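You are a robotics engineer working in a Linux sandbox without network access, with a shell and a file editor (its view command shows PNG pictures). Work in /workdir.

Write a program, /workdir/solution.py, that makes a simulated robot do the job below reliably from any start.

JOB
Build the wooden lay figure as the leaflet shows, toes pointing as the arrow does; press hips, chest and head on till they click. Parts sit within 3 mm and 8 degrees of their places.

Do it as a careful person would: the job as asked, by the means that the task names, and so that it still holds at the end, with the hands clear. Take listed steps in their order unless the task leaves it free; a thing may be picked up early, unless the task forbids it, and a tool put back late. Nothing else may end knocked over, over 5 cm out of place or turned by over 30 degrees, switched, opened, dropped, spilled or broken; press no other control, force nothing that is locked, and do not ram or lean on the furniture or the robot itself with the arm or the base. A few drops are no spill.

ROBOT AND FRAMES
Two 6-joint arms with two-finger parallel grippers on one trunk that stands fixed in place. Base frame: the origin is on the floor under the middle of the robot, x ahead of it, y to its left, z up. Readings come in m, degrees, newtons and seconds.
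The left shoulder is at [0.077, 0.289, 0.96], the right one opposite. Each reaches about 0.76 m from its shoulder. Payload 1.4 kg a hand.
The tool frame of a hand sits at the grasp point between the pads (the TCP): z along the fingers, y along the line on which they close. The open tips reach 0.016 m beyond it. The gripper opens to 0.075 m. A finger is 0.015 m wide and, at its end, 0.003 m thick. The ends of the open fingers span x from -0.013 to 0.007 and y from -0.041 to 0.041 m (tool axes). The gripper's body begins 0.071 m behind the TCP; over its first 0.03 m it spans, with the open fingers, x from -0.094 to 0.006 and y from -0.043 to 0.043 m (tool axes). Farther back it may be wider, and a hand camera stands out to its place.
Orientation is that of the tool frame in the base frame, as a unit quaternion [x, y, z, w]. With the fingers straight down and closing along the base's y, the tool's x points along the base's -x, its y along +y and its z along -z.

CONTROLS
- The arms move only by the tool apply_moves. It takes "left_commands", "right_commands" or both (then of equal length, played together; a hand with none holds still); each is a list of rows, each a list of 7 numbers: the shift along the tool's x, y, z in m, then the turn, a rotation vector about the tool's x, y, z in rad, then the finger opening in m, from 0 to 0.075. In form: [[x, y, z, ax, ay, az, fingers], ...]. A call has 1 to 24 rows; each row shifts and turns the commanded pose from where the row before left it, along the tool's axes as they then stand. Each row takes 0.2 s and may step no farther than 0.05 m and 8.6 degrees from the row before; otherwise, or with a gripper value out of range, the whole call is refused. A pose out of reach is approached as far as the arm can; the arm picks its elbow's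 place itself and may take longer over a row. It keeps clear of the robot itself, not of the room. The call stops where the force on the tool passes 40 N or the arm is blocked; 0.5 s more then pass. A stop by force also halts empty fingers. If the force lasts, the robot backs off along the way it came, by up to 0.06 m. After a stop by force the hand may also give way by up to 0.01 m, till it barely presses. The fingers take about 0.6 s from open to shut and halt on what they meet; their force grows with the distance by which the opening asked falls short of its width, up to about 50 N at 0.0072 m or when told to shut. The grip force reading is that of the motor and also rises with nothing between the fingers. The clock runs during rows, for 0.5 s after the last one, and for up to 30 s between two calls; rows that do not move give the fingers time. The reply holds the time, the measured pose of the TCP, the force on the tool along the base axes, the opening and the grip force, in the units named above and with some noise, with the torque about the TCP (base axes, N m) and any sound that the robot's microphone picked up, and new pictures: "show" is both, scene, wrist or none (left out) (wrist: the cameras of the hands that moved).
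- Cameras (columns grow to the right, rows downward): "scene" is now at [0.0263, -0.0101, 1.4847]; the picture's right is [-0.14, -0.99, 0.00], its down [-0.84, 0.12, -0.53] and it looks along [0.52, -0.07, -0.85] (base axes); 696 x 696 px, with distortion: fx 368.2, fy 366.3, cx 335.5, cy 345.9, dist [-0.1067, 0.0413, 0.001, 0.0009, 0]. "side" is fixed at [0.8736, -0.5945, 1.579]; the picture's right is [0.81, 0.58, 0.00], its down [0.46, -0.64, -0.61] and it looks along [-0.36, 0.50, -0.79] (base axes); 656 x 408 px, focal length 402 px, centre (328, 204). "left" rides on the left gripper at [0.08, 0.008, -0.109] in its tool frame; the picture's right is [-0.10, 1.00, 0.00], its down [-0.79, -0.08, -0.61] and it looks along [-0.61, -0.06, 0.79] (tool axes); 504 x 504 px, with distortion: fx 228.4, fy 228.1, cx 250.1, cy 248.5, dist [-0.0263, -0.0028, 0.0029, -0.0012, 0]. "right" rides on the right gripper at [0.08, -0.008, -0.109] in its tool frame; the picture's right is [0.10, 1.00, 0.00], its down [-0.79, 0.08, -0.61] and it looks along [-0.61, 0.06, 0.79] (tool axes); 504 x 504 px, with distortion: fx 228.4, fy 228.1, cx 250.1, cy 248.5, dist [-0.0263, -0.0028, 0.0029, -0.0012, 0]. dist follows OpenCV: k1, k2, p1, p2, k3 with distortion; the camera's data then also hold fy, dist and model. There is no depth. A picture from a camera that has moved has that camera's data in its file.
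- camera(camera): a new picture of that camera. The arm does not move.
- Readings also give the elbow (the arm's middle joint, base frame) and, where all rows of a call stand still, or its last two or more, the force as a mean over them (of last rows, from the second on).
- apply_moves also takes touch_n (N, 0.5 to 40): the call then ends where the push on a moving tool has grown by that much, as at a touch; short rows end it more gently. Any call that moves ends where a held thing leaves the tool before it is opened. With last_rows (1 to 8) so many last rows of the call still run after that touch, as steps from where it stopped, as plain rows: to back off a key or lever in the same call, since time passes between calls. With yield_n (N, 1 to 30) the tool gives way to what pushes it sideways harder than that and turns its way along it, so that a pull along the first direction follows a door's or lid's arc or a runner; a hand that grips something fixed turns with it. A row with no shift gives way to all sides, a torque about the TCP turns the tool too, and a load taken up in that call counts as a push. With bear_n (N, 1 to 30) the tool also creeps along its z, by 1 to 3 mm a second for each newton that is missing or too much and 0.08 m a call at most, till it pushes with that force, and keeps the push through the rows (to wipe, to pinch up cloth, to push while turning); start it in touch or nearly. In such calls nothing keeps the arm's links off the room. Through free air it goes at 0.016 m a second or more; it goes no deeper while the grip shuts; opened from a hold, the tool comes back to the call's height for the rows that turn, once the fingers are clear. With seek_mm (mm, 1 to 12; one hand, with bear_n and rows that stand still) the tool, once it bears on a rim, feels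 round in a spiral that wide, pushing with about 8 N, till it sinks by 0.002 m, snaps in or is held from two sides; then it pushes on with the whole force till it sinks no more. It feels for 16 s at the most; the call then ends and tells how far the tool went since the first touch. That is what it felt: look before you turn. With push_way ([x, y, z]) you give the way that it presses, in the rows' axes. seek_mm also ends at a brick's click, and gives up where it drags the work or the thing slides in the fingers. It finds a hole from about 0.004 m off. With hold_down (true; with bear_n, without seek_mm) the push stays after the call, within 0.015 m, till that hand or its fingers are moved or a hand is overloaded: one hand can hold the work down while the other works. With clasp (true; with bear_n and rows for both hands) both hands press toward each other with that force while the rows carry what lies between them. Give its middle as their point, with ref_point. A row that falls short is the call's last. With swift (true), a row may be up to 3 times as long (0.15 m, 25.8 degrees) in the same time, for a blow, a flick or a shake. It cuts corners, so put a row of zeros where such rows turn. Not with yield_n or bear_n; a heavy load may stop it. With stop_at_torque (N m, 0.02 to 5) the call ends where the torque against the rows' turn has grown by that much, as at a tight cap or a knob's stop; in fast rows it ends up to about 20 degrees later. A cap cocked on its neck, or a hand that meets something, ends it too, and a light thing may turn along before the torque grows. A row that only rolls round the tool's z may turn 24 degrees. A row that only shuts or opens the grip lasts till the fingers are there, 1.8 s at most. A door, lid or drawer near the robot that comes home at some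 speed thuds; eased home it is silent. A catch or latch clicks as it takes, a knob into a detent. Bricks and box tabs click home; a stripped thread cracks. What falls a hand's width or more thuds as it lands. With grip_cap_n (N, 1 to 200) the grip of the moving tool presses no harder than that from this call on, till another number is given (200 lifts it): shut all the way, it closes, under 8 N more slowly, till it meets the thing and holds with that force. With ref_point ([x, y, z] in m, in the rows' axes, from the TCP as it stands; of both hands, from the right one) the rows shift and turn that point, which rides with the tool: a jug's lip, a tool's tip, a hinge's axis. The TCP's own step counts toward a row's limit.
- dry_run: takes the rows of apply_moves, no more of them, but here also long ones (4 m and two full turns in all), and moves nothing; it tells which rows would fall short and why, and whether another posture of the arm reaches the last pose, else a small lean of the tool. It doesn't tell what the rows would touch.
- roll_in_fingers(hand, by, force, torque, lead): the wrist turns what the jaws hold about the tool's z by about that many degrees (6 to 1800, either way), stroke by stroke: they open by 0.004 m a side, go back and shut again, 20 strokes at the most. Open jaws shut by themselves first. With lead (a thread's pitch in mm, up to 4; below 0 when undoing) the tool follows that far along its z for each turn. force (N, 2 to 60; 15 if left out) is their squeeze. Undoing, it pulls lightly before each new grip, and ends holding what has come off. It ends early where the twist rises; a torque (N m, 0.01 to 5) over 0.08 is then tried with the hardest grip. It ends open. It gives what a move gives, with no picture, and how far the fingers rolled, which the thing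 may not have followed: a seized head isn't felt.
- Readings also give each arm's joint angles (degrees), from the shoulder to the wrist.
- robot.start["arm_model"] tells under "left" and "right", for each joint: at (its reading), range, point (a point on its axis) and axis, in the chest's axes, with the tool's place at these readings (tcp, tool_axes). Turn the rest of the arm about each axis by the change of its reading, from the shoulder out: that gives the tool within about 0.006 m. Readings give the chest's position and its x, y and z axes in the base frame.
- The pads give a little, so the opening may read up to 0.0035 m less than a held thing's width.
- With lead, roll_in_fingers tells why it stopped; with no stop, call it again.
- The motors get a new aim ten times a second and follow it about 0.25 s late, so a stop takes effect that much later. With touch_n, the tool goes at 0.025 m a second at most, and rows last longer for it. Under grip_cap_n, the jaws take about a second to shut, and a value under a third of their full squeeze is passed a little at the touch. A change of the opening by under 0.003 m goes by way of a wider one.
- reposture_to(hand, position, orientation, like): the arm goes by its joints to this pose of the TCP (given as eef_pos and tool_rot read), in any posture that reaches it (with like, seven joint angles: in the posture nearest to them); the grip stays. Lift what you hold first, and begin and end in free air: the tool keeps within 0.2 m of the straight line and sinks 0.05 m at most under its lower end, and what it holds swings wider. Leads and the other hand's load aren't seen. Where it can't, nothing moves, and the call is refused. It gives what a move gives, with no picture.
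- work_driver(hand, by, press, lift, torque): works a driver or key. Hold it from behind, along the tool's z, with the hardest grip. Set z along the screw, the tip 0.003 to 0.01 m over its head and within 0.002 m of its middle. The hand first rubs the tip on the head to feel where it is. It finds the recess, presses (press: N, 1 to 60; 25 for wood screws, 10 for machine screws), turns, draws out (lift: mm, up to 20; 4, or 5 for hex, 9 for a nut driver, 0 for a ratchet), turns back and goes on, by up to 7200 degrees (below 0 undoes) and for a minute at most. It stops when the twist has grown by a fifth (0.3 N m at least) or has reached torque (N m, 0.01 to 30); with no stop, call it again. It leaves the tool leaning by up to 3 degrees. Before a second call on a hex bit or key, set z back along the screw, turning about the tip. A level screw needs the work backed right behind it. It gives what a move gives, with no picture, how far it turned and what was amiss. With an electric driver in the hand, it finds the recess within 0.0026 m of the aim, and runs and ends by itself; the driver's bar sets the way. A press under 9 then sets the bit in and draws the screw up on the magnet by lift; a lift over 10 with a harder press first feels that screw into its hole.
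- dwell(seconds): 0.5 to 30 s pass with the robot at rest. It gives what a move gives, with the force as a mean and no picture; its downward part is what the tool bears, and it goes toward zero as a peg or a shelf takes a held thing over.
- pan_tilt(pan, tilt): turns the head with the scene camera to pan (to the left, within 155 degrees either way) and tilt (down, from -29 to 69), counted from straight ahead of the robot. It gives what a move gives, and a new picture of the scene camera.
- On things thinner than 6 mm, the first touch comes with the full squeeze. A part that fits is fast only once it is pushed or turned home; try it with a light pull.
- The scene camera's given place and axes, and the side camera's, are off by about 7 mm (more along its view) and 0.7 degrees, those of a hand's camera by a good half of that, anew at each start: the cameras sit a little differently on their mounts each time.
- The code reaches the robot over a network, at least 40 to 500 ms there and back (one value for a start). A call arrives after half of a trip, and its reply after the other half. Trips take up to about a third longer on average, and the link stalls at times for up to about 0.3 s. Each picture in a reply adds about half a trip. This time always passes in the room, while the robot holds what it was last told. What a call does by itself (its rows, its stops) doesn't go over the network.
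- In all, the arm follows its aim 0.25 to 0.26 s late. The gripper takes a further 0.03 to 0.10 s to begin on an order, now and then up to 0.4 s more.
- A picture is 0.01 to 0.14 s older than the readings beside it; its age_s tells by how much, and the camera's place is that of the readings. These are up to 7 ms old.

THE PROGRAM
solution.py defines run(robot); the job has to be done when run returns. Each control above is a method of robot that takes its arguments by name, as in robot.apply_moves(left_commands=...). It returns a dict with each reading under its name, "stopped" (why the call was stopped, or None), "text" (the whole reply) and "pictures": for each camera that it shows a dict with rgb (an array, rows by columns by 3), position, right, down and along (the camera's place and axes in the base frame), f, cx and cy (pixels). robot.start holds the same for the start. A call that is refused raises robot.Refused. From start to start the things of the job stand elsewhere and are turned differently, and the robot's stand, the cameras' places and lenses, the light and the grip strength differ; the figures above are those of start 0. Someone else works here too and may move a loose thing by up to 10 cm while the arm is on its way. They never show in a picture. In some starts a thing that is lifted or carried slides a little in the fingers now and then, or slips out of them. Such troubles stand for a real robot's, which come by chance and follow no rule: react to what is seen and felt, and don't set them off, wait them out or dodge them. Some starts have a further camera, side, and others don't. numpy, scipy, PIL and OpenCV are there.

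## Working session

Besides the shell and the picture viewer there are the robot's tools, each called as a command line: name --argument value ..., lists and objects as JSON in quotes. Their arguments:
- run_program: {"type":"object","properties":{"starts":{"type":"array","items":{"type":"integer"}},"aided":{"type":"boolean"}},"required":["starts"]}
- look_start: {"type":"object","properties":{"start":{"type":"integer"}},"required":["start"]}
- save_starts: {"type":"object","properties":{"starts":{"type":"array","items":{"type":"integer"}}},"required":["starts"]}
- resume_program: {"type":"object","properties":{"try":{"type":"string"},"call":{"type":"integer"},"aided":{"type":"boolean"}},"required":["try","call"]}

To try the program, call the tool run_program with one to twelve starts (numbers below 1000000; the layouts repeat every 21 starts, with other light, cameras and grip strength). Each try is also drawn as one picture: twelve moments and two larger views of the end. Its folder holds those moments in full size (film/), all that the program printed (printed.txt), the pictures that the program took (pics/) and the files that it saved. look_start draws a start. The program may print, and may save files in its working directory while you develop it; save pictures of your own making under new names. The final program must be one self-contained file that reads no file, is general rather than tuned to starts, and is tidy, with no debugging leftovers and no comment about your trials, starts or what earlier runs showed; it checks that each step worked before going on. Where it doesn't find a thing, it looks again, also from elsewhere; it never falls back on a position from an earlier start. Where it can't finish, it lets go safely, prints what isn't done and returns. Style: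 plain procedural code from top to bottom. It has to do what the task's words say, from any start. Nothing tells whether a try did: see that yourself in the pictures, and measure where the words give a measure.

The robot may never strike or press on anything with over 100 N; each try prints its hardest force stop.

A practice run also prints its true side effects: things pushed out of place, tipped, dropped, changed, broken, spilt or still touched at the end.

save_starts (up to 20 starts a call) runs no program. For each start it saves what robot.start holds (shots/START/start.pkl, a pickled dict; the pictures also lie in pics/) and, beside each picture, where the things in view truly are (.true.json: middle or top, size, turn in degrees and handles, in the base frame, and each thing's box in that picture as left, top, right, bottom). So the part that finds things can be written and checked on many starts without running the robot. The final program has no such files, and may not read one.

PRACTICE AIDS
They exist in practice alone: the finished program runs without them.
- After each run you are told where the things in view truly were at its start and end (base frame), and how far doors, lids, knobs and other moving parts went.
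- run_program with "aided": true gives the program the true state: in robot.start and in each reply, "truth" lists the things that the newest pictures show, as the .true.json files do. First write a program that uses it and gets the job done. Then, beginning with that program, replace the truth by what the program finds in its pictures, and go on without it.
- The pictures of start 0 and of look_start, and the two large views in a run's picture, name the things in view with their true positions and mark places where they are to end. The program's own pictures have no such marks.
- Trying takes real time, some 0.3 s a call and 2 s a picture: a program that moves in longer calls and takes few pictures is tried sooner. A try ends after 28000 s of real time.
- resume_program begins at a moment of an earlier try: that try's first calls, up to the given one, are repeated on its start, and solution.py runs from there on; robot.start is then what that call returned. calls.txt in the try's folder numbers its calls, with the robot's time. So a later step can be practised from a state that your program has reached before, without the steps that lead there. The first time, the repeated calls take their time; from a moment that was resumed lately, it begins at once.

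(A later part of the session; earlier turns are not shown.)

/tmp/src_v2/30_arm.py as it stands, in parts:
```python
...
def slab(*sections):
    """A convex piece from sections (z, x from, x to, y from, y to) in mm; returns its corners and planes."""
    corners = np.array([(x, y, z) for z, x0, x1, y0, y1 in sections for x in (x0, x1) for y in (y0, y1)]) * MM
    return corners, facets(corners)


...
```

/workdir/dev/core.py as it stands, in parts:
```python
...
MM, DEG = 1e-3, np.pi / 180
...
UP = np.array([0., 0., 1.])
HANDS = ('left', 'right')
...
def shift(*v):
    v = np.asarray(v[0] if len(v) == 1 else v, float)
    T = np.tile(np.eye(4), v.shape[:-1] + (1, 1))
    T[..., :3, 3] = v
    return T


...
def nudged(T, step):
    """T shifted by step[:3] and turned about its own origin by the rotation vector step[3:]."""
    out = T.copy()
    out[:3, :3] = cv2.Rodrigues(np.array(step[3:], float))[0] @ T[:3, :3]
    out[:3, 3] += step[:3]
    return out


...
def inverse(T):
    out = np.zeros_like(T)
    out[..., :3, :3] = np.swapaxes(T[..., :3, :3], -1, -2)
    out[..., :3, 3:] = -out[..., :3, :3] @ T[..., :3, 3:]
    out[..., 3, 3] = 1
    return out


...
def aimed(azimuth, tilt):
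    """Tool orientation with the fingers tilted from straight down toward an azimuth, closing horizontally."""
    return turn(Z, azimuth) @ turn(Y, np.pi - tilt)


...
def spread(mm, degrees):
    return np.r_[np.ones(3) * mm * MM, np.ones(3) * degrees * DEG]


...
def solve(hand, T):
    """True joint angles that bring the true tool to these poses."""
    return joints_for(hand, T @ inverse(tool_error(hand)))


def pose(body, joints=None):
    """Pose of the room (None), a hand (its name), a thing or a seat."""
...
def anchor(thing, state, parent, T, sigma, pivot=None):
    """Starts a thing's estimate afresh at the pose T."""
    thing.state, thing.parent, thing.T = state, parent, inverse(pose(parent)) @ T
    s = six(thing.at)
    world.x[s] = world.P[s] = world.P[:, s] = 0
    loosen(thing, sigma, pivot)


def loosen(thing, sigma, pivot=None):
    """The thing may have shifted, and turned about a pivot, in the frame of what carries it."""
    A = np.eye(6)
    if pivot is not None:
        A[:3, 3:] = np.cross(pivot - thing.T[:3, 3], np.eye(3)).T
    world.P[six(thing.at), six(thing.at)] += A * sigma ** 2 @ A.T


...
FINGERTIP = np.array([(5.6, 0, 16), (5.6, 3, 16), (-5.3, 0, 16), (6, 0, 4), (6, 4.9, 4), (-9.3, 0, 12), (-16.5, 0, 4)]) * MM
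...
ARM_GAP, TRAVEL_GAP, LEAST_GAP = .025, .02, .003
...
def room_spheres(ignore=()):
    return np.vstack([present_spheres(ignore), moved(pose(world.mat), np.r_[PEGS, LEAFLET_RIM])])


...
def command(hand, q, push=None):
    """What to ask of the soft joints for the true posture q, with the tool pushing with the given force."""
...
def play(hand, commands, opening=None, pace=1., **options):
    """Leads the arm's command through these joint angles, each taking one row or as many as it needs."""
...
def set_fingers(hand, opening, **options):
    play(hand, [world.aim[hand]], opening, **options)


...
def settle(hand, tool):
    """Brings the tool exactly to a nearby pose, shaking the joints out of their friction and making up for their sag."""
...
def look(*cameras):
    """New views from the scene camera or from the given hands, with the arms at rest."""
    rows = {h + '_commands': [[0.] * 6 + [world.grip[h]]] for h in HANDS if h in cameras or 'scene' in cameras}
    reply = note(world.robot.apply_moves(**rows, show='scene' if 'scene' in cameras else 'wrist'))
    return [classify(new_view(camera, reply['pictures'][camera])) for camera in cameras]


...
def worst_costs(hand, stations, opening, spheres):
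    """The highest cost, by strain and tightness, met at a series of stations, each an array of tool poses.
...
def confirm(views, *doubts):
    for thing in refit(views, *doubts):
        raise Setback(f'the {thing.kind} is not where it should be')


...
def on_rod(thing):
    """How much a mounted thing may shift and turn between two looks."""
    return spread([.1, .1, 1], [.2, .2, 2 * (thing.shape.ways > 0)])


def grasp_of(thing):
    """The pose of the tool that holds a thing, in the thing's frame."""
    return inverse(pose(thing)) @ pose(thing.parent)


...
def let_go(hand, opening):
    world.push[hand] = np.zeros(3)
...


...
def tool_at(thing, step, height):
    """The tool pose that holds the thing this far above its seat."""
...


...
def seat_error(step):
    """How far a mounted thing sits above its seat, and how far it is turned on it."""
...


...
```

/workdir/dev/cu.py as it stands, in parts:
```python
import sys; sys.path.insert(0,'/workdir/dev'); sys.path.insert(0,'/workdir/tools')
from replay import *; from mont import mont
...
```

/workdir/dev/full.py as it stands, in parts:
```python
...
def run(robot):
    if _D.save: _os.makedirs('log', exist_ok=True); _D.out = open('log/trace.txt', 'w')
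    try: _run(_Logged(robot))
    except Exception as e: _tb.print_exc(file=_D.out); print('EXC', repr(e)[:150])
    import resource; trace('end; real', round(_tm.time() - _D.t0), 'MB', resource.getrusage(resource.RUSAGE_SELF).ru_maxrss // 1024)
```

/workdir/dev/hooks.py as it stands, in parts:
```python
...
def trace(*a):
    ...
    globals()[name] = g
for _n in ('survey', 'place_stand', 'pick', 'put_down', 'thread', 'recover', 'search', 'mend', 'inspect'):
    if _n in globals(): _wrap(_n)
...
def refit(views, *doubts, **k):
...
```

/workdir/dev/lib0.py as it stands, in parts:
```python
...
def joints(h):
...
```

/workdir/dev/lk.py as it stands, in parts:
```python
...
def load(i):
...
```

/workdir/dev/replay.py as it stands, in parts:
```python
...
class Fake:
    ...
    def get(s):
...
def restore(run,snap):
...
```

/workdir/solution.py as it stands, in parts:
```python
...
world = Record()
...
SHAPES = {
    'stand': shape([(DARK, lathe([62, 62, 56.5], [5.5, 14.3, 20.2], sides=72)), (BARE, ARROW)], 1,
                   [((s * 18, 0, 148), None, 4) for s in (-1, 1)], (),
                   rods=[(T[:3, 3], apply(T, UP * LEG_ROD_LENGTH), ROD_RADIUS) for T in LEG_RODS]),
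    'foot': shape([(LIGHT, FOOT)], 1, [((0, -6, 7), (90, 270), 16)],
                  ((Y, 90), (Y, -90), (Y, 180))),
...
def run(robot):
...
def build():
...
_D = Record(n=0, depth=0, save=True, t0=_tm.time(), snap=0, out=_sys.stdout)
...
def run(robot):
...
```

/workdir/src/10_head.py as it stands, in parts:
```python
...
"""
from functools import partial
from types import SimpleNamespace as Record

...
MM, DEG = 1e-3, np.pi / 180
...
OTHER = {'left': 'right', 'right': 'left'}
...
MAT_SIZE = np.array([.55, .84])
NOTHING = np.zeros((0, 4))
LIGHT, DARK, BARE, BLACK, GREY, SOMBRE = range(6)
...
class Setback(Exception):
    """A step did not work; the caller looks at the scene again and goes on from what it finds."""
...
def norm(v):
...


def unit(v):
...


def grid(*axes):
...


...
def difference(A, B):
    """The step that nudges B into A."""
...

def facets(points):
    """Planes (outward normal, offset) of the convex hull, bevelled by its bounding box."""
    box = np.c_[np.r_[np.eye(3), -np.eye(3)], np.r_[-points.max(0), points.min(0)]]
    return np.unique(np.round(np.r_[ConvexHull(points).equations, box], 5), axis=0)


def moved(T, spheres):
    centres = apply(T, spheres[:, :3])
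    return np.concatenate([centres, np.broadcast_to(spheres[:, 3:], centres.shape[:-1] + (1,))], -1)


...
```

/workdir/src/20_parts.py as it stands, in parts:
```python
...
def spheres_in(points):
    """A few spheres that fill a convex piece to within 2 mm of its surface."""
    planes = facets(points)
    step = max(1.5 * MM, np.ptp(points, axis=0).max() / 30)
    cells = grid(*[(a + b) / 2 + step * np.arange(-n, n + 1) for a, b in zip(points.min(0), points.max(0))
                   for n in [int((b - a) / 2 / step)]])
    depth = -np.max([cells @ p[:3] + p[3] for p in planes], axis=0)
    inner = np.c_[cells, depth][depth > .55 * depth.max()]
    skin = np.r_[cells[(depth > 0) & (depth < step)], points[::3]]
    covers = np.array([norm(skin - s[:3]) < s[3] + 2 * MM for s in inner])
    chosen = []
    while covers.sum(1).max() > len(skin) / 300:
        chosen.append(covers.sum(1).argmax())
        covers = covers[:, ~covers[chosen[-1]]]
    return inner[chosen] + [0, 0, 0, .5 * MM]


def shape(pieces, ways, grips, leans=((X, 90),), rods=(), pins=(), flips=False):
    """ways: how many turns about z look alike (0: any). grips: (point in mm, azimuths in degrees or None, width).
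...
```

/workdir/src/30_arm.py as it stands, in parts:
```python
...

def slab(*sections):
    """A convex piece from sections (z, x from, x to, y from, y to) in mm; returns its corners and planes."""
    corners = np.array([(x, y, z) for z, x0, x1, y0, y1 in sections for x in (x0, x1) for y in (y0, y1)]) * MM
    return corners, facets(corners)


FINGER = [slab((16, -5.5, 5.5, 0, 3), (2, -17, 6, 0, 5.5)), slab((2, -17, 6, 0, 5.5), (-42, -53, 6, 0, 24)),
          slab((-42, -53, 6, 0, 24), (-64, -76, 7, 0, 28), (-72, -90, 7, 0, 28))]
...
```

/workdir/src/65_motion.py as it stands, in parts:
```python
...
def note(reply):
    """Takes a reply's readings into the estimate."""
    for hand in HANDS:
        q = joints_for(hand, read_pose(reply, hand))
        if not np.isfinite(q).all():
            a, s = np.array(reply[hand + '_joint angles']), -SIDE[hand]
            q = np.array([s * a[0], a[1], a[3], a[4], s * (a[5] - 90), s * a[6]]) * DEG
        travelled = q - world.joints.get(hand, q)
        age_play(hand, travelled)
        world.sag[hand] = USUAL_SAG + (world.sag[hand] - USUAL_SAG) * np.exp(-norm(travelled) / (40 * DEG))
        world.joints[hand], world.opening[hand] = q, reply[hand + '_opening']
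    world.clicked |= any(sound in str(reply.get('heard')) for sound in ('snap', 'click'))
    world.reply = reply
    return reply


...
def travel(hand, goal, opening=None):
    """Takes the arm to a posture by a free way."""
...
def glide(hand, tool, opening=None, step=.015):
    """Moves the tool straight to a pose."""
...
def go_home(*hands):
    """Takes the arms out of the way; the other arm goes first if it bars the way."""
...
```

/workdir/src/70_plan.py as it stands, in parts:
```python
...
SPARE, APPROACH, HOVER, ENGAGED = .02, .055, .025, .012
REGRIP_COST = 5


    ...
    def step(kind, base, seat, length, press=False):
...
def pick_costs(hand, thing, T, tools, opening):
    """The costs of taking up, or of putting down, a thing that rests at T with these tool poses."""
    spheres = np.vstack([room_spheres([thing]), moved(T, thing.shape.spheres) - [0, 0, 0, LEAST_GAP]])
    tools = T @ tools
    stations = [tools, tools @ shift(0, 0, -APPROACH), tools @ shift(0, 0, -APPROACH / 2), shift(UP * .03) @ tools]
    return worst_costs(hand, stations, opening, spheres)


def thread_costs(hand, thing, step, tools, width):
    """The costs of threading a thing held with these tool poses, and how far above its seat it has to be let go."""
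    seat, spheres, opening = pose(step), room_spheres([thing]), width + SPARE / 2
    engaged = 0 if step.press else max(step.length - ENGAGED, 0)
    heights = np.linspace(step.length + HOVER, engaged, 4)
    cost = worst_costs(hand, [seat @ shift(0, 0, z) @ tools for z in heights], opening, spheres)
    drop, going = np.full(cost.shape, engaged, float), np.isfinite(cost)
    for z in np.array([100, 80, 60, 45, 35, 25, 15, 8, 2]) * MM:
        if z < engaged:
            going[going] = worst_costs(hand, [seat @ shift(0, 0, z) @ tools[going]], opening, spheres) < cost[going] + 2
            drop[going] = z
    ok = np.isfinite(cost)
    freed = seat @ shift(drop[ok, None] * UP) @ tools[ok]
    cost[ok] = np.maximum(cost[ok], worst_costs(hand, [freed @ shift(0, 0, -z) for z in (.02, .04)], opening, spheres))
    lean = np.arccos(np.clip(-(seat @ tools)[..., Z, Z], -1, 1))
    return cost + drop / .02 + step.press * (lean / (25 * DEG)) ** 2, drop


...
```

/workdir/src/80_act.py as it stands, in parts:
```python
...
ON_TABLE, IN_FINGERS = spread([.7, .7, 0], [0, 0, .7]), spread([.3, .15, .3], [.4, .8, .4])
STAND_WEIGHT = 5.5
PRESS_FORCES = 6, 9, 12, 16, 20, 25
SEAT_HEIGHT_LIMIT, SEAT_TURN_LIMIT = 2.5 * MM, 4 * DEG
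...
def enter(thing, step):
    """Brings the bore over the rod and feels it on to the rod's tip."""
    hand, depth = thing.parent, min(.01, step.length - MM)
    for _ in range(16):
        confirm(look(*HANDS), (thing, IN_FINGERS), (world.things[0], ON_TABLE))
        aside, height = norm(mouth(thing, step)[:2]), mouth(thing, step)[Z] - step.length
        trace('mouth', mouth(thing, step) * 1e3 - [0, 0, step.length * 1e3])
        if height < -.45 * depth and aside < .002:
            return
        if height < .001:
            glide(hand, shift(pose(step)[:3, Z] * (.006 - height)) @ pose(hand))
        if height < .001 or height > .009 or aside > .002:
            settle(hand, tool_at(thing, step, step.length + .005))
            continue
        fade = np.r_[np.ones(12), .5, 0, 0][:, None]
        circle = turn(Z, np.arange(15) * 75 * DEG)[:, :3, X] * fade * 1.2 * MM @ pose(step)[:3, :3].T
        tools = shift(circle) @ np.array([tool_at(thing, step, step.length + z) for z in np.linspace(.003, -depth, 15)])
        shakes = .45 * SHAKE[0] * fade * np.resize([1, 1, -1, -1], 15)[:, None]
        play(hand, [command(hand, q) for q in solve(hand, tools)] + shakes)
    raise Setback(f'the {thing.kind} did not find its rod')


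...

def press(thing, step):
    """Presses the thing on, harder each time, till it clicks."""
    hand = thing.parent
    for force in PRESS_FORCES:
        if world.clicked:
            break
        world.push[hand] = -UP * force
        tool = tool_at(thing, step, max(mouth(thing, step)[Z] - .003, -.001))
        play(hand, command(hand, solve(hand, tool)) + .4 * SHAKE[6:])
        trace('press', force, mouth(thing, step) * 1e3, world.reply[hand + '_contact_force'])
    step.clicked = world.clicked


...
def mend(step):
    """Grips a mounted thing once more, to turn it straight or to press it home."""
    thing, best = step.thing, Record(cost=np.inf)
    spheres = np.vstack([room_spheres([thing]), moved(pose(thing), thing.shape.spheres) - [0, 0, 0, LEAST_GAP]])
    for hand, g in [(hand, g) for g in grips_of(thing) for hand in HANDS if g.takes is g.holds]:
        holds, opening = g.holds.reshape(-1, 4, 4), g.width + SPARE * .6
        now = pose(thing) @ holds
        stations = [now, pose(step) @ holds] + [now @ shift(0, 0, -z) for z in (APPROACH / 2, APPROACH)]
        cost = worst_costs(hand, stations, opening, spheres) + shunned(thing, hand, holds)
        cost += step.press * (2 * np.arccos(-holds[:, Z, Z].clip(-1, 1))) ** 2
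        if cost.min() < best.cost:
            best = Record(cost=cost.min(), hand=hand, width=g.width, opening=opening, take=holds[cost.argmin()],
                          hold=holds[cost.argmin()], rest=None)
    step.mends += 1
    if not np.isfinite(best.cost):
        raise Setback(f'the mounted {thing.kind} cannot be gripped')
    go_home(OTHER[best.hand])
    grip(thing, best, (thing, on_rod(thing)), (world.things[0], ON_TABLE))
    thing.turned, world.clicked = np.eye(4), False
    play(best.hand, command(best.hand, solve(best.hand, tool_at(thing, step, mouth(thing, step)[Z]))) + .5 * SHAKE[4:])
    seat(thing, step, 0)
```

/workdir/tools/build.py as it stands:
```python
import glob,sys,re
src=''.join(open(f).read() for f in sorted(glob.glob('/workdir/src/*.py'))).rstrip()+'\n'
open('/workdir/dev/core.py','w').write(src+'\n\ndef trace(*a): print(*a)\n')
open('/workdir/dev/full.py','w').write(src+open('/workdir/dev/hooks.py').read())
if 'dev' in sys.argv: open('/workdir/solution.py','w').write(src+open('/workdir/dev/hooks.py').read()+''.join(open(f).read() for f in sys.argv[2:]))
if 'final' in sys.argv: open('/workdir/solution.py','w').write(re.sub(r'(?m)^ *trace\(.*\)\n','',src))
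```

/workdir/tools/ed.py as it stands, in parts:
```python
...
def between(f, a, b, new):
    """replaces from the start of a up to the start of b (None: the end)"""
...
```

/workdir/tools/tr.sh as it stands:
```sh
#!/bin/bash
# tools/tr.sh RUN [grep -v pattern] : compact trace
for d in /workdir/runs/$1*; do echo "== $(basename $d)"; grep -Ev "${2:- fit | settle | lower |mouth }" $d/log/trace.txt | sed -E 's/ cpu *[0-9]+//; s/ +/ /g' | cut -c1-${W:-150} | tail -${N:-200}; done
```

```bash
cd /workdir && python - <<'EOF'
import sys; sys.path.insert(0,'/workdir/tools'); from ed import *
between('src/10_head.py','def facets(','def moved(','''def facets(points, bevels):
    """Planes (outward normal, offset) of the convex hull, with further planes that touch it from the given sides."""
    return np.unique(np.round(np.r_[ConvexHull(points).equations, np.c_[bevels, -(points @ bevels.T).max(0)]], 5), axis=0)


''')
sub('src/10_head.py','''NOTHING =''','''SIX_SIDES = np.r_[np.eye(3), -np.eye(3)]
NOTHING =''')
sub('src/20_parts.py','facets(points)','facets(points, SIX_SIDES)')
sub('src/30_arm.py','def slab(*sections):','def slab(*sections, bevels=SIX_SIDES):')
sub('src/30_arm.py','facets(corners)','facets(corners, bevels)')
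sub('src/30_arm.py','''FINGER = [slab((16, -5.5, 5.5, 0, 3), (2, -17, 6, 0, 5.5)), slab(''','''FINGER = [slab((16, -5.5, 5.5, 0, 3), (2, -17, 6, 0, 5.5), bevels=unit(grid([-1, 0, 1], [-1, 0, 1], [.45, 1.3]))),
          slab(''')
sub('src/70_plan.py','''    seat, spheres, opening = pose(step), room_spheres([thing]), width + SPARE / 2
''','''    seat, spheres, opening = pose(step), room_spheres([thing]) - SNUG, width + SPARE / 2
''')
sub('src/70_plan.py','''REGRIP_COST = 5
''','''SNUG = np.array([0, 0, 0, 2 * MM])
REGRIP_COST = 5
''')
sub('src/80_act.py','''    spheres = np.vstack([room_spheres([thing]), moved(pose(thing), thing.shape.spheres) - [0, 0, 0, LEAST_GAP]])
''','''    spheres = np.vstack([room_spheres([thing]), moved(pose(thing), thing.shape.spheres) - SNUG]) - SNUG
''')
sub('src/80_act.py','''min(.01, step.length - MM)''','''min(.014, step.length + MM)''')
sub('src/80_act.py','''height < -.45 * depth and''','''height < -.35 * depth and''')
EOF
python tools/build.py; sed -i 's/ - \[0, 0, 0, LEAST_GAP\]\])$/ - SNUG]) - SNUG/' dev/t31.py; python dev/t31.py
```

```text
left 0.0345 0 10 inf 8.120742000709763 inf set() {90.0, 75.0, 60.0}
right 0.0345 6 20 0.8384158751605132 5.576420090392035 inf {22.0, 15.0} {90.0, 75.0, 60.0, 45.0}
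left 0.005 0 86 inf 3.414466560591899 inf set() {75.0, 45.0, 49.0, 55.0, 90.0, 60.0}
right 0.005 73 95 0.776358133948665 3.3833916647101328 4.709742610036369 {0.0, 38.0, 45.0, 15.0, 49.0, 22.0, 55.0, 60.0, 30.0} {38.0, 75.0, 45.0, 49.0, 55.0, 90.0, 60.0}
[array([ 0.44, -0.18,  0.74]), array([0.4 , 0.18, 0.74]), array([ 0.5 , -0.3 ,  0.74]), array([0.48, 0.2 , 0.74])]
right cost 5.4 tilt 45 0.005 0.1763772964477539
(0, 2, 7) left 1.4213838705996702 {55.0}
(0, 2, 7) right 1.3183192547022708 {55.0}
(0, -6, 7) left inf set()
(0, -6, 7) right inf set()
(0, -15, 5.5) left inf set()
(0, -15, 5.5) right inf set()
```

```bash
cd /workdir && cat > tools/resume.py <<'EOF'
# python tools/resume.py RUN SNAP [extra.py]: builds a dev solution.py that goes on from a snapshot
import sys,glob,base64,zlib,subprocess,os
f=sorted(glob.glob(f'/workdir/runs/{sys.argv[1]}/log/{sys.argv[2]}*.snap'))[0]; n=int(os.path.basename(f)[:4]); name=os.path.basename(f)[5:-5]
open('/tmp/resume_extra.py','w').write(f'''
import base64 as _b64, zlib as _zl
def _run(robot):
    w, args = _pk.loads(_zl.decompress(_b64.b64decode({base64.b64encode(zlib.compress(open(f,'rb').read()))!r})))
    vars(world).update(w); world.robot = robot; world.reply = robot.start; _D.n = {n}
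    for t in world.things: t.shape = SHAPES[t.kind]
    if 'upgrade' in globals(): upgrade()
    _resume({name!r}, args)
def _resume(name, args):
    if name not in ('pick', 'search'):
        try: globals()[name](*args)
        except Setback as e:
            if 'recover' not in globals(): raise
            recover()
    build()
''')
subprocess.run(['python','/workdir/tools/build.py','dev']+sys.argv[3:]+['/tmp/resume_extra.py']); print('call',n,name)
EOF
python tools/resume.py 013_start0 0326; grep -n "^326\|^ *326" runs/013_start0/calls.txt | cut -c1-150; head -3 runs/013_start0/calls.txt | cut -c1-200
```

```text
call 326 thread
326:326 685.4 s apply_moves
1 2.9 s apply_moves
2 5.4 s apply_moves
3 6.5 s pan_tilt
```

resume_program --try "013_start0" --call 326 --aided true

```text
start 0: the program ran to its end; ended at 938 s after 114 calls; force stops 0; side effects: lf head is still touched; picture: runs/014_start0/film.png
truly, at the start (base frame, m): figure stand middle [0.558, 0.063, 0.82], turned 174.0 degrees; waist ball middle [0.474, -0.109, 0.746], turned 147.0 degrees; wooden foot middle [0.448, 0.022, 0.745], turned -137.0 degrees; wooden shin middle [0.455, 0.082, 0.763], turned 85.0 degrees; knee ball middle [0.453, -0.067, 0.746], turned 142.0 degrees; wooden thigh middle [0.462, 0.282, 0.766], turned -128.0 degrees; wooden upper arm middle [0.402, -0.265, 0.76], turned 102.0 degrees; wooden forearm middle [0.68, -0.273, 0.756], turned 101.0 degrees; wooden hand middle [0.734, -0.27, 0.753], turned -39.0 degrees; wooden foot middle [0.625, -0.253, 0.745], turned -4.0 degrees; wooden shin middle [0.697, -0.132, 0.763], turned 93.0 degrees; knee ball middle [0.388, -0.069, 0.746], turned 2.0 degrees; wooden thigh middle [0.468, 0.19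, 0.766], turned 153.0 degrees; wooden upper arm middle [0.405, -0.353, 0.76], turned 118.0 degrees; wooden forearm middle [0.412, -0.099, 0.756], turned 77.0 degrees; wooden hand middle [0.754, -0.302, 0.753], turned 118.0 degrees
truly, at the end (base frame, m): figure stand middle [0.539, -0.024, 0.82], turned 88.0 degrees; waist ball middle [0.536, -0.022, 0.926], turned 111.0 degrees; wooden foot middle [0.548, -0.042, 0.765], turned 89.0 degrees; wooden shin middle [0.539, -0.042, 0.796], turned 68.0 degrees; knee ball middle [0.539, -0.042, 0.828], turned 139.0 degrees; wooden thigh middle [0.54, -0.005, 0.862], turned -137.0 degrees; wooden upper arm middle [0.402, -0.265, 0.76], turned 102.0 degrees; wooden forearm middle [0.68, -0.273, 0.756], turned 101.0 degrees; wooden hand middle [0.734, -0.27, 0.753], turned -39.0 degrees; wooden foot middle [0.549, -0.005, 0.765], turned 96.0 degrees; wooden shin middle [0.54, -0.006, 0.796], turned 54.0 degrees; knee ball middle [0.54, -0.006, 0.828], turned 15.0 degrees; wooden thigh middle [0.539, -0.042, 0.862], turned 144.0 degrees; wooden upper arm middle [0.405, -0.353, 0.76], turned 118.0 degrees; wooden forearm middle [0.412, -0.099, 0.756], turned 77.0 degrees; wooden hand middle [0.754, -0.302, 0.753], turned 118.0 degrees
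EXC Setback('the head did not find its rod')
```

```bash
cd /workdir && N=85 W=110 tools/tr.sh 014_start0 "settle|^ |Trace"
```

```text
== 014_start0
[ 326 685s] thread waist@[0.478, -0.096, 0.765] lean2 waist seat [0.541, -0.011, 0.919]
[ 329 693s] fit l+r waist 42/1.00 stand 44/0.91 open 23.4
[ 329 693s] mouth [-1.7 -0.36 29.38]
[ 332 700s] fit l+r waist 40/1.00 stand 48/0.88 open 23.4
[ 332 700s] mouth [0.11 0.19 4.92]
[ 334 706s] fit l+r waist 39/1.00 stand 50/0.92 open 23.4
[ 334 706s] mouth [ 0.1 -0.8 -7.73]
[ 335 707s] lower 2.0 [ 0.03 -1.33 9.27] [4.3, -2.1, 1.3]
[ 339 712s] fit l+r waist 36/0.97 stand 56/0.91
[ 339 712s] seated waist [-1.1 -0. ] False
[ 339 712s] pick chest@[0.553, -0.482, 0.736] lean0 right cost 5.4 tilt 45
[ 342 721s] fit r chest 90/0.92
[ 344 724s] fit r chest 100/0.93
[ 352 739s] fit r chest 99/0.97 open 3.3
[ 352 739s] thread chest@[0.548, -0.479, 0.76] lean2 chest seat [0.541, -0.012, 0.933]
[ 355 748s] fit l+r chest 158/0.94 stand 0/0.00 open 3.3
[ 355 748s] mouth [-2.63 -0.23 24.05]
[ 359 757s] fit l+r chest 162/0.93 stand 0/0.00 open 3.3
[ 359 757s] mouth [0.43 1.66 4.23]
[ 361 762s] fit l+r chest 161/0.92 stand 0/0.00 open 3.3
[ 361 762s] mouth [ 1.79 -3.63 0.87]
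[ 366 772s] fit l+r chest 160/0.93 stand 0/0.00 open 3.8
[ 366 772s] mouth [0.93 1.06 2.71]
[ 368 778s] fit l+r chest 146/0.95 stand 0/0.00 open 3.8
[ 368 778s] mouth [ 0.33 0.1 -10.81]
[ 369 778s] ['heard: snap, pop'] None
[ 369 780s] press 6 [ 0.55 1.89 -1.94] [-0.7, -1.1, 4.0]
[ 373 785s] fit l+r chest 140/0.68 stand 0/0.00
[ 373 785s] seated chest [-0.58 2.85] True
[ 373 785s] pick head@[0.549, -0.407, 0.737] lean0 right cost 3.7 tilt 38
[ 376 795s] fit r head 60/1.00
[ 378 797s] fit r head 77/0.90
[ 385 810s] fit r head 57/1.00 open 24.8
[ 385 810s] thread head@[0.549, -0.405, 0.763] lean1 head seat [0.53, -0.012, 0.985]
[ 388 818s] fit l+r head 82/1.00 stand 0/0.00 open 24.8
[ 388 818s] mouth [-3.05 -0.43 26.08]
[ 392 828s] fit l+r head 78/0.99 stand 0/0.00 open 24.8
[ 392 828s] mouth [2.43 1.27 4.68]
[ 394 833s] fit l+r head 78/0.95 stand 3/0.67 open 24.8
[ 394 833s] mouth [-0.96 -0.84 4.06]
[ 396 838s] fit l+r head 69/0.99 stand 0/0.00 open 24.8
[ 396 838s] mouth [ 1.04 -1.32 -3.27]
[ 400 846s] fit l+r head 79/0.99 stand 3/1.00 open 24.8
[ 400 846s] mouth [ 0.66 -0.76 5.74]
[ 402 851s] fit l+r head 69/0.97 stand 3/0.00 open 24.8
[ 402 851s] mouth [ 2.45 -2.97 -3.21]
[ 405 857s] fit l+r head 82/0.96 stand 0/0.00 open 24.8
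[ 405 857s] mouth [-0.15 -1.43 5.65]
[ 407 862s] fit l+r head 69/1.00 stand 3/1.00 open 24.8
[ 407 862s] mouth [ 2.04 -2.16 -3.22]
[ 411 870s] fit l+r head 78/0.97 stand 3/1.00 open 24.8
[ 411 870s] mouth [ 0.17 -1.66 4.37]
[ 413 875s] fit l+r head 78/0.97 stand 0/0.00 open 24.8
[ 413 875s] mouth [ 3.39 -3.39 0.53]
[ 419 888s] fit l+r head 81/0.99 stand 3/1.00 open 24.8
[ 419 888s] mouth [-0.68 -1.44 7.25]
[ 421 893s] fit l+r head 68/0.99 stand 3/1.00 open 24.8
[ 421 893s] mouth [ 0.75 -0.93 -3.19]
[ 426 903s] fit l+r head 78/0.97 stand 3/1.00 open 24.8
[ 426 903s] mouth [ 0.68 -0.67 5.01]
[ 428 908s] fit l+r head 80/0.99 stand 0/0.00 open 24.8
[ 428 908s] mouth [ 2.3 -4.53 0.38]
[ 434 921s] fit l+r head 83/0.99 stand 0/0.00 open 24.8
[ 434 921s] mouth [ 0.23 -3.3 6.79]
[ 439 934s] fit l+r head 76/0.96 stand 3/1.00 open 24.8
[ 439 934s] mouth [0.1 0.15 4.75]
[ 440 938s] SETBACK the head did not find its rod
<run_path>.Setback: the head did not find its rod
[ 440 938s] end; real 954 MB 142
```

```bash
cd /workdir && python tools/show.py 4 .55 - 014_start0:368,373,396,421; python - <<'EOF'
import pickle
for n in range(360,374):
    name,kw,e=pickle.load(open(f'/workdir/runs/014_start0/log/{n:04d}.pkl','rb')); print(n,len(kw.get('right_commands',[])),e['right_eef_pos'],e['right_contact_force'],e['right_ft_torque'],e.get('heard'))
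EOF
```

```text
360 15 [0.5417, -0.0291, 1.0103] [0.6, 0.3, 5.3] [-0.08, 0.19, 0.0] None
361 1 [0.5413, -0.0286, 1.0105] [1.1, 1.0, 2.9] [-0.04, 0.08, 0.01] None
362 1 [0.541, -0.0289, 1.0147] [0.1, -0.2, -0.4] [0.07, 0.01, 0.02] None
363 13 [0.5386, -0.0283, 1.0157] [-6.9, -3.4, -2.5] [0.0, -0.04, 0.01] None
364 9 [0.5375, -0.0289, 1.0122] [-4.9, -3.2, -3.4] [0.02, -0.04, 0.04] None
365 9 [0.539, -0.0299, 1.0133] [0.3, -0.1, -2.0] [0.0, -0.03, 0.0] None
366 1 [0.539, -0.0299, 1.0133] [0.6, -0.1, -1.1] [0.01, -0.01, 0.02] None
367 15 [0.5395, -0.0301, 0.9998] [1.5, 1.8, 0.5] [-0.04, 0.0, 0.0] None
368 1 [0.5395, -0.0302, 0.9998] [0.5, 1.0, 1.2] [-0.03, 0.04, 0.02] None
369 8 [0.5376, -0.0298, 0.9963] [-0.7, -1.1, 4.0] [0.03, -0.05, 0.06] snap, pop
370 3 [0.538, -0.0289, 0.9984] [2.0, 1.6, 1.5] [-0.01, 0.06, 0.04] None
371 1 [0.538, -0.0292, 0.9989] [-0.9, -0.9, -0.4] [-0.04, 0.0, 0.0] None
372 3 [0.514, -0.0378, 1.0314] [3.3, 1.2, 1.2] [0.0, -0.01, 0.08] None
373 1 [0.5141, -0.0378, 1.0312] [1.9, 0.6, 0.3] [0.01, -0.02, 0.06] None
```

View /workdir/view/a.png

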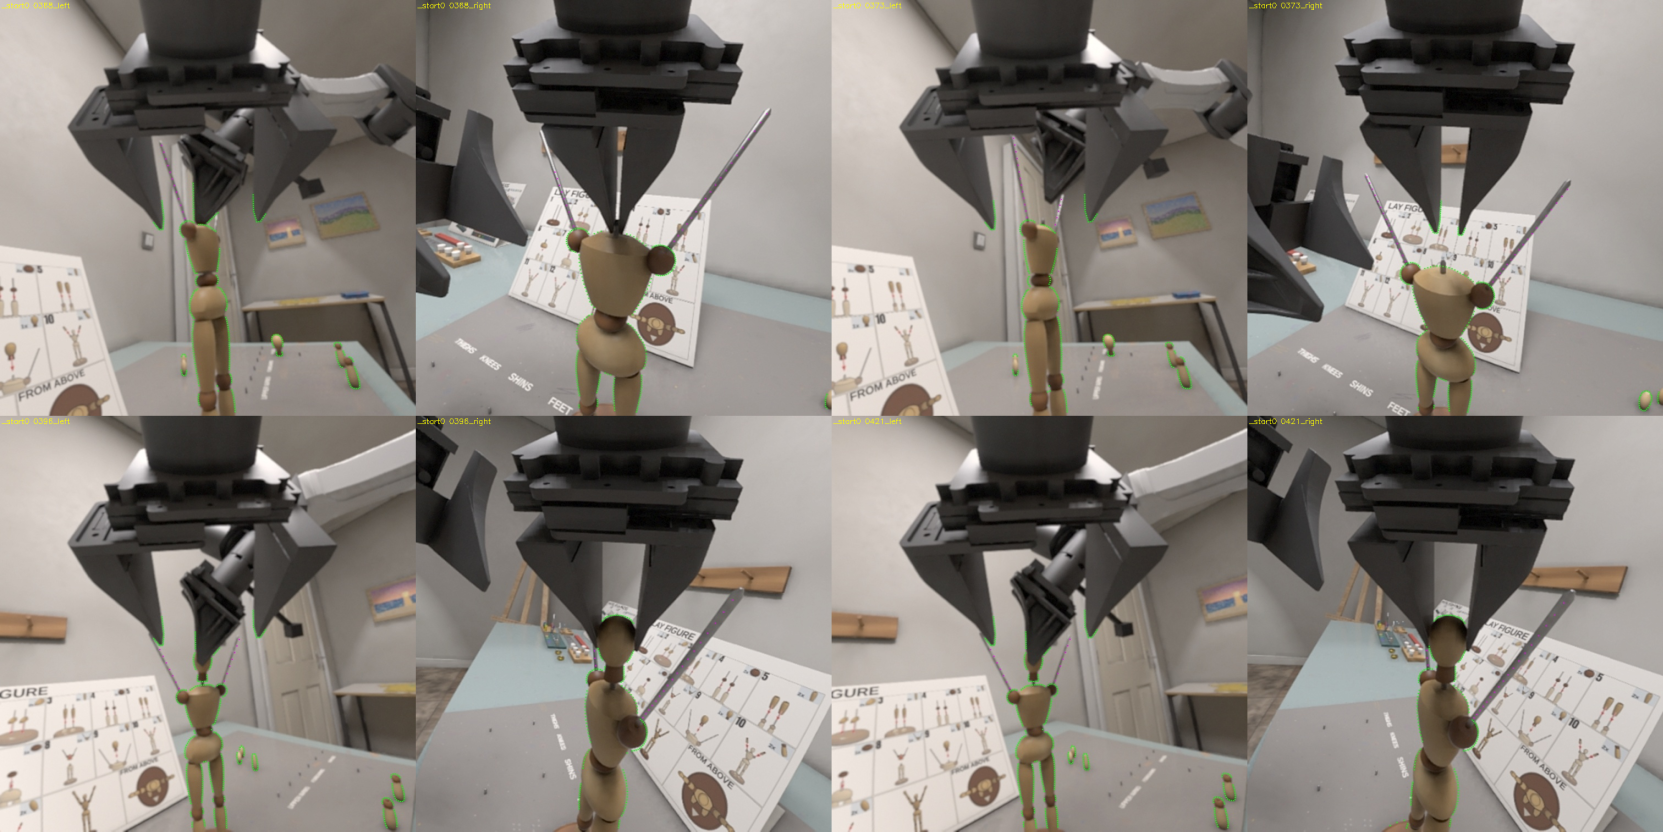

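```bash
cd /workdir && sed -i "s/'mend', 'inspect')/'mend', 'inspect', 'seat')/" dev/hooks.py && python tools/build.py && cat > dev/mksnap.py <<'EOF'
# python dev/mksnap.py RUN SNAP: replays from a snapshot, saving the further snapshots into the run's log
import sys,shutil; sys.path.insert(0,'/workdir/dev')
from replay import *
run='/workdir/runs/'+sys.argv[1]; os.chdir('/tmp/rp'); name,args=restore(run,sys.argv[2])
def snap(n,a):
    f=f'{run}/log/{full._D.n:04d}_{n}.snap'
    if not os.path.exists(f): pickle.dump(({k:v for k,v in vars(world).items() if k not in('robot','reply')},a),open(f,'wb')); print('saved',f)
full._snapshot=snap
try: getattr(full,name)(*args)
except Setback: pass
EOF
python dev/mksnap.py 014_start0 0352_thread | grep saved
cat > dev/x1.py <<'EOF'
def say(what, hand, step, thing):
    r = world.reply; trace(what, (inverse(pose(step)) @ pose(hand))[:3, 3] * 1e3, r[hand + '_contact_force'], r[hand + '_ft_torque'], f'{world.opening[hand]*1e3:.1f}')
def seat(thing, step, height):
    hand = thing.parent; grasp = grasp_of(thing); tool0 = tool_at(thing, step, 0)
    let_go(hand, .011); say('released', hand, step, thing)
    anchor(thing, 'mounted', step, pose(step), spread([.3, .3, 3], [2, 2, 4])); refit(look(*HANDS), (thing, on_rod(thing))); trace(np.array(seat_error(step.__class__(**{**vars(step), 'thing': thing}))) * [1e3, 57.3])
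    world.clicked = False
    for force in 2, 4, 6, 8, 10, 13, 16:
        world.push[hand] = -UP * force
        play(hand, [command(hand, solve(hand, shift(UP * -.002) @ tool0))] * 3); say(f'press {force}', hand, step, thing)
        if world.clicked: break
    refit(look(*HANDS), (thing, on_rod(thing)))
    world.push[hand] = np.zeros(3); play(hand, [command(hand, solve(hand, shift(UP * .003) @ tool0))] * 3)
    settle(hand, tool0); set_fingers(hand, 0); say('gripped', hand, step, thing)
    tool = pose(hand)
    for name, axis in ('x', 0), ('y', 1), ('yaw', 5), ('pitch', 4), ('up', 2):
        for amount in 1, -1, 2, -2, 3, -3, 5, -5, 0:
            d = np.zeros(6); d[axis] = amount * (2 * MM if axis < 3 else 1.5 * DEG)
            play(hand, [command(hand, solve(hand, nudged(tool, d)))] * 2); say(f'{name} {amount}', hand, step, thing)
            if 'pop' in str(world.reply.get('heard')): look(*HANDS); raise SystemExit
def build(): pass
EOF
python tools/resume.py 014_start0 0368 dev/x1.py; head -2 runs/014_start0/calls.txt; tail -1 runs/014_start0/calls.txt
```

```text
saved /workdir/runs/014_start0/log/0368_seat.snap
call 368 seat
1 2.9 s apply_moves
2 5.4 s apply_moves
440 937.7 s apply_moves
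```

resume_program --try "014_start0" --call 368

```text
start 0: the program ran to its end; ended at 801 s after 14 calls; force stops 0; side effects: lf chest is still touched; picture: runs/015_start0/film.png
truly, at the start (base frame, m): figure stand middle [0.558, 0.063, 0.82], turned 174.0 degrees; waist ball middle [0.474, -0.109, 0.746], turned 147.0 degrees; wooden foot middle [0.448, 0.022, 0.745], turned -137.0 degrees; wooden shin middle [0.455, 0.082, 0.763], turned 85.0 degrees; knee ball middle [0.453, -0.067, 0.746], turned 142.0 degrees; wooden thigh middle [0.462, 0.282, 0.766], turned -128.0 degrees; wooden upper arm middle [0.402, -0.265, 0.76], turned 102.0 degrees; wooden forearm middle [0.68, -0.273, 0.756], turned 101.0 degrees; wooden hand middle [0.734, -0.27, 0.753], turned -39.0 degrees; wooden foot middle [0.625, -0.253, 0.745], turned -4.0 degrees; wooden shin middle [0.697, -0.132, 0.763], turned 93.0 degrees; knee ball middle [0.388, -0.069, 0.746], turned 2.0 degrees; wooden thigh middle [0.468, 0.19, 0.766], turned 153.0 degrees; wooden upper arm middle [0.405, -0.353, 0.76], turned 118.0 degrees; wooden forearm middle [0.412, -0.099, 0.756], turned 77.0 degrees; wooden hand middle [0.754, -0.302, 0.753], turned 118.0 degrees
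truly, at the end (base frame, m): figure stand middle [0.539, -0.024, 0.82], turned 88.0 degrees; waist ball middle [0.539, -0.024, 0.926], turned 111.0 degrees; wooden foot middle [0.548, -0.042, 0.765], turned 89.0 degrees; wooden shin middle [0.539, -0.042, 0.796], turned 68.0 degrees; knee ball middle [0.539, -0.042, 0.828], turned 139.0 degrees; wooden thigh middle [0.54, -0.005, 0.862], turned -137.0 degrees; wooden upper arm middle [0.402, -0.265, 0.76], turned 102.0 degrees; wooden forearm middle [0.68, -0.273, 0.756], turned 101.0 degrees; wooden hand middle [0.734, -0.27, 0.753], turned -39.0 degrees; wooden foot middle [0.549, -0.005, 0.765], turned 96.0 degrees; wooden shin middle [0.54, -0.006, 0.796], turned 54.0 degrees; knee ball middle [0.54, -0.006, 0.828], turned 16.0 degrees; wooden thigh middle [0.539, -0.042, 0.862], turned 144.0 degrees; wooden upper arm middle [0.405, -0.353, 0.76], turned 118.0 degrees; wooden forearm middle [0.412, -0.099, 0.756], turned 77.0 degrees; wooden hand middle [0.754, -0.302, 0.753], turned 118.0 degrees
```

```bash
cd /workdir && N=40 W=130 tools/tr.sh 015_start0 "^ |Trace"
```

```text
== 015_start0
[ 370 781s] released [-2.04 5.52 70.44] [0.5, 0.2, -0.4] [0.0, 0.01, -0.03] 10.2
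[ 371 781s] fit l+r chest 147/0.93
[ 371 781s] [1. 1.5]
[ 372 781s] ['heard: snap'] None
[ 372 783s] press 2 [-2.66 5.5 68.16] [1.2, 0.7, 3.0] [0.04, -0.02, 0.03] 10.2
[ 373 784s] fit l+r chest 146/0.92
[ 375 789s] settle [-0.46 0.55 4.24]
[ 376 792s] settle [0.47 0.29 2.24]
[ 377 794s] settle [1.08 0.4 0.24]
[ 378 797s] settle [-0.43 -0.12 1.16]
[ 379 798s] gripped [-2.68 5.89 69.87] [1.0, 1.1, 1.9] [-0.07, 0.03, 0.06] 3.5
[ 380 799s] x 1 [-3.27 5.46 69.98] [-1.3, -1.4, 0.3] [0.03, -0.06, -0.04] 3.5
[ 381 799s] ['heard: pop'] None
[ 381 800s] x -1 [-2.23 6.62 69.67] [2.0, 1.4, 2.0] [-0.03, 0.06, 0.01] 3.5
```

```bash
cd /workdir && python - <<'EOF'
import sys; sys.path.insert(0,'/workdir/tools'); from ed import *
sub('src/65_motion.py','''    world.clicked |= any(sound in str(reply.get('heard')) for sound in ('snap', 'click'))
''','''    world.sounds += re.findall('snap|click|pop', str(reply.get('heard')))
''')
sub('src/10_head.py','from functools import partial\n','import re\nfrom functools import partial\n')
between('src/80_act.py','def press(thing, step):','def seat(','''def press(step):
    """Presses on top of the trunk with the fingertips, astride the pin if there is one, till a joint clicks."""
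    thing, stand = step.thing, world.things[0]
    opening = 0 if thing.kind == 'head' else .013
    top = shift(UP * thing.shape.pieces[0][1][:, Z].max())
    azimuth, tilt = grid(np.arange(0, 360, 15) * DEG, np.arange(10, 65, 5) * DEG).T
    tools = top @ aimed(azimuth, tilt) @ shift(-FINGERTIP[0] * [1, 0, 1])
    stations = [pose(step) @ shift(UP * z) @ tools for z in (.006, .025)]
    costs = np.array([worst_costs(h, stations, opening, room_spheres() - SNUG) + 2 * tilt ** 2
                      + 10 * norm((pose(h) - stations[1])[:, :3, 3]) for h in HANDS])
    if not np.isfinite(costs.min()):
        raise Setback(f'no hand can press on the {thing.kind}')
    i, k = np.unravel_index(costs.argmin(), costs.shape)
    hand, tool = HANDS[i], tools[k]
    go_home(OTHER[hand])
    travel(hand, solve(hand, stations[1][k]), opening + 1e-6)
    confirm(look(hand), (thing, on_rod(thing)), (stand, ON_TABLE))
    settle(hand, pose(step) @ shift(UP * .006) @ tool)
    heard = len(world.sounds)
    for force in PRESS_FORCES:
        world.push[hand] = -UP * force
        play(hand, [command(hand, solve(hand, pose(step) @ shift(UP * -.001) @ tool))] * 3)
        trace('press', force, (inverse(pose(step)) @ pose(hand) @ inverse(tool))[:3, 3] * 1e3, world.reply[hand + '_contact_force'])
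        if world.sounds[heard:] and world.sounds[-1] != 'pop' and not ALLWAY:
            break
    world.push[hand] = np.zeros(3)
    glide(hand, shift(UP * .025) @ pose(hand), step=.005)
    refit(look(hand), (thing, on_rod(thing)), (stand, ON_TABLE))


''')
sub('src/80_act.py','PRESS_FORCES = 6, 9, 12, 16, 20, 25','PRESS_FORCES = 0, 2, 3.5, 5, 7, 9, 12\nALLWAY = False')
EOF
cat > dev/x1.py <<'EOF'
def tilts():
    for t in world.things[1:5]:
        if t.state == 'mounted' and t.kind != 'waist': loosen(t, spread([.3, .3, 1], [3, 3, 2]))
    refit(look(*HANDS), (world.things[0], ON_TABLE))
    for t in world.things[1:5]:
        if t.state == 'mounted': trace('   ', t.kind, difference(inverse(pose(t.parent)) @ pose(t), np.eye(4)) / spread(1, 1))
def seat(thing, step, height):
    global ALLWAY
    world.sounds = []; hand = thing.parent
    note(world.robot.start); world.aim[hand] = world.joints[hand]
    let_go(hand, .013); anchor(thing, 'mounted', step, pose(step), spread([.3, .3, 1], [.7, .7, 2])); step.thing = thing
    glide(hand, shift(UP * .025) @ pose(hand)); tilts()
    _gh = go_home; globals()['go_home'] = lambda *a: None
    for trial in range(3):
        ALLWAY = True; press(step); tilts()
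        tool = pose(hand); down = shift(UP * -.02) @ tool
        settle(hand, down); n = len(world.sounds)
        for mm in range(3, 16):
            play(hand, [command(hand, solve(hand, down @ shift(0, mm * MM * (-1) ** trial, 0)))] * 2)
            trace('side', mm, (inverse(down) @ pose(hand))[:3, 3] * 1e3, world.reply[hand + '_contact_force'])
            if len(world.sounds) > n and (trial == 0 or mm > 11): break
        glide(hand, down); glide(hand, tool); tilts()
    press(step); tilts()
def build(): pass
EOF
python tools/resume.py 014_start0 0368 dev/x1.py
```

```text
call 368 seat
```

resume_program --try "015_start0" --call 382

```text
start 0: the program ran to its end; ended at 966 s after 116 calls; force stops 0; side effects: none; picture: runs/016_start0/film.png
truly, at the start (base frame, m): figure stand middle [0.558, 0.063, 0.82], turned 174.0 degrees; waist ball middle [0.474, -0.109, 0.746], turned 147.0 degrees; wooden foot middle [0.448, 0.022, 0.745], turned -137.0 degrees; wooden shin middle [0.455, 0.082, 0.763], turned 85.0 degrees; knee ball middle [0.453, -0.067, 0.746], turned 142.0 degrees; wooden thigh middle [0.462, 0.282, 0.766], turned -128.0 degrees; wooden upper arm middle [0.402, -0.265, 0.76], turned 102.0 degrees; wooden forearm middle [0.68, -0.273, 0.756], turned 101.0 degrees; wooden hand middle [0.734, -0.27, 0.753], turned -39.0 degrees; wooden foot middle [0.625, -0.253, 0.745], turned -4.0 degrees; wooden shin middle [0.697, -0.132, 0.763], turned 93.0 degrees; knee ball middle [0.388, -0.069, 0.746], turned 2.0 degrees; wooden thigh middle [0.468, 0.19, 0.766], turned 153.0 degrees; wooden upper arm middle [0.405, -0.353, 0.76], turned 118.0 degrees; wooden forearm middle [0.412, -0.099, 0.756], turned 77.0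 degrees; wooden hand middle [0.754, -0.302, 0.753], turned 118.0 degrees
truly, at the end (base frame, m): figure stand middle [0.539, -0.024, 0.82], turned 88.0 degrees; waist ball middle [0.543, -0.024, 0.925], turned 111.0 degrees; wooden foot middle [0.548, -0.042, 0.765], turned 89.0 degrees; wooden shin middle [0.539, -0.042, 0.796], turned 68.0 degrees; knee ball middle [0.539, -0.042, 0.828], turned 139.0 degrees; wooden thigh middle [0.54, -0.005, 0.862], turned -137.0 degrees; wooden upper arm middle [0.402, -0.265, 0.76], turned 102.0 degrees; wooden forearm middle [0.68, -0.273, 0.756], turned 101.0 degrees; wooden hand middle [0.734, -0.27, 0.753], turned -39.0 degrees; wooden foot middle [0.549, -0.005, 0.765], turned 96.0 degrees; wooden shin middle [0.54, -0.006, 0.796], turned 54.0 degrees; knee ball middle [0.54, -0.006, 0.828], turned 16.0 degrees; wooden thigh middle [0.539, -0.042, 0.862], turned 144.0 degrees; wooden upper arm middle [0.405, -0.353, 0.76], turned 118.0 degrees; wooden forearm middle [0.412, -0.099, 0.756], turned 77.0 degrees; wooden hand middle [0.754, -0.302, 0.753], turned 118.0 degrees
```

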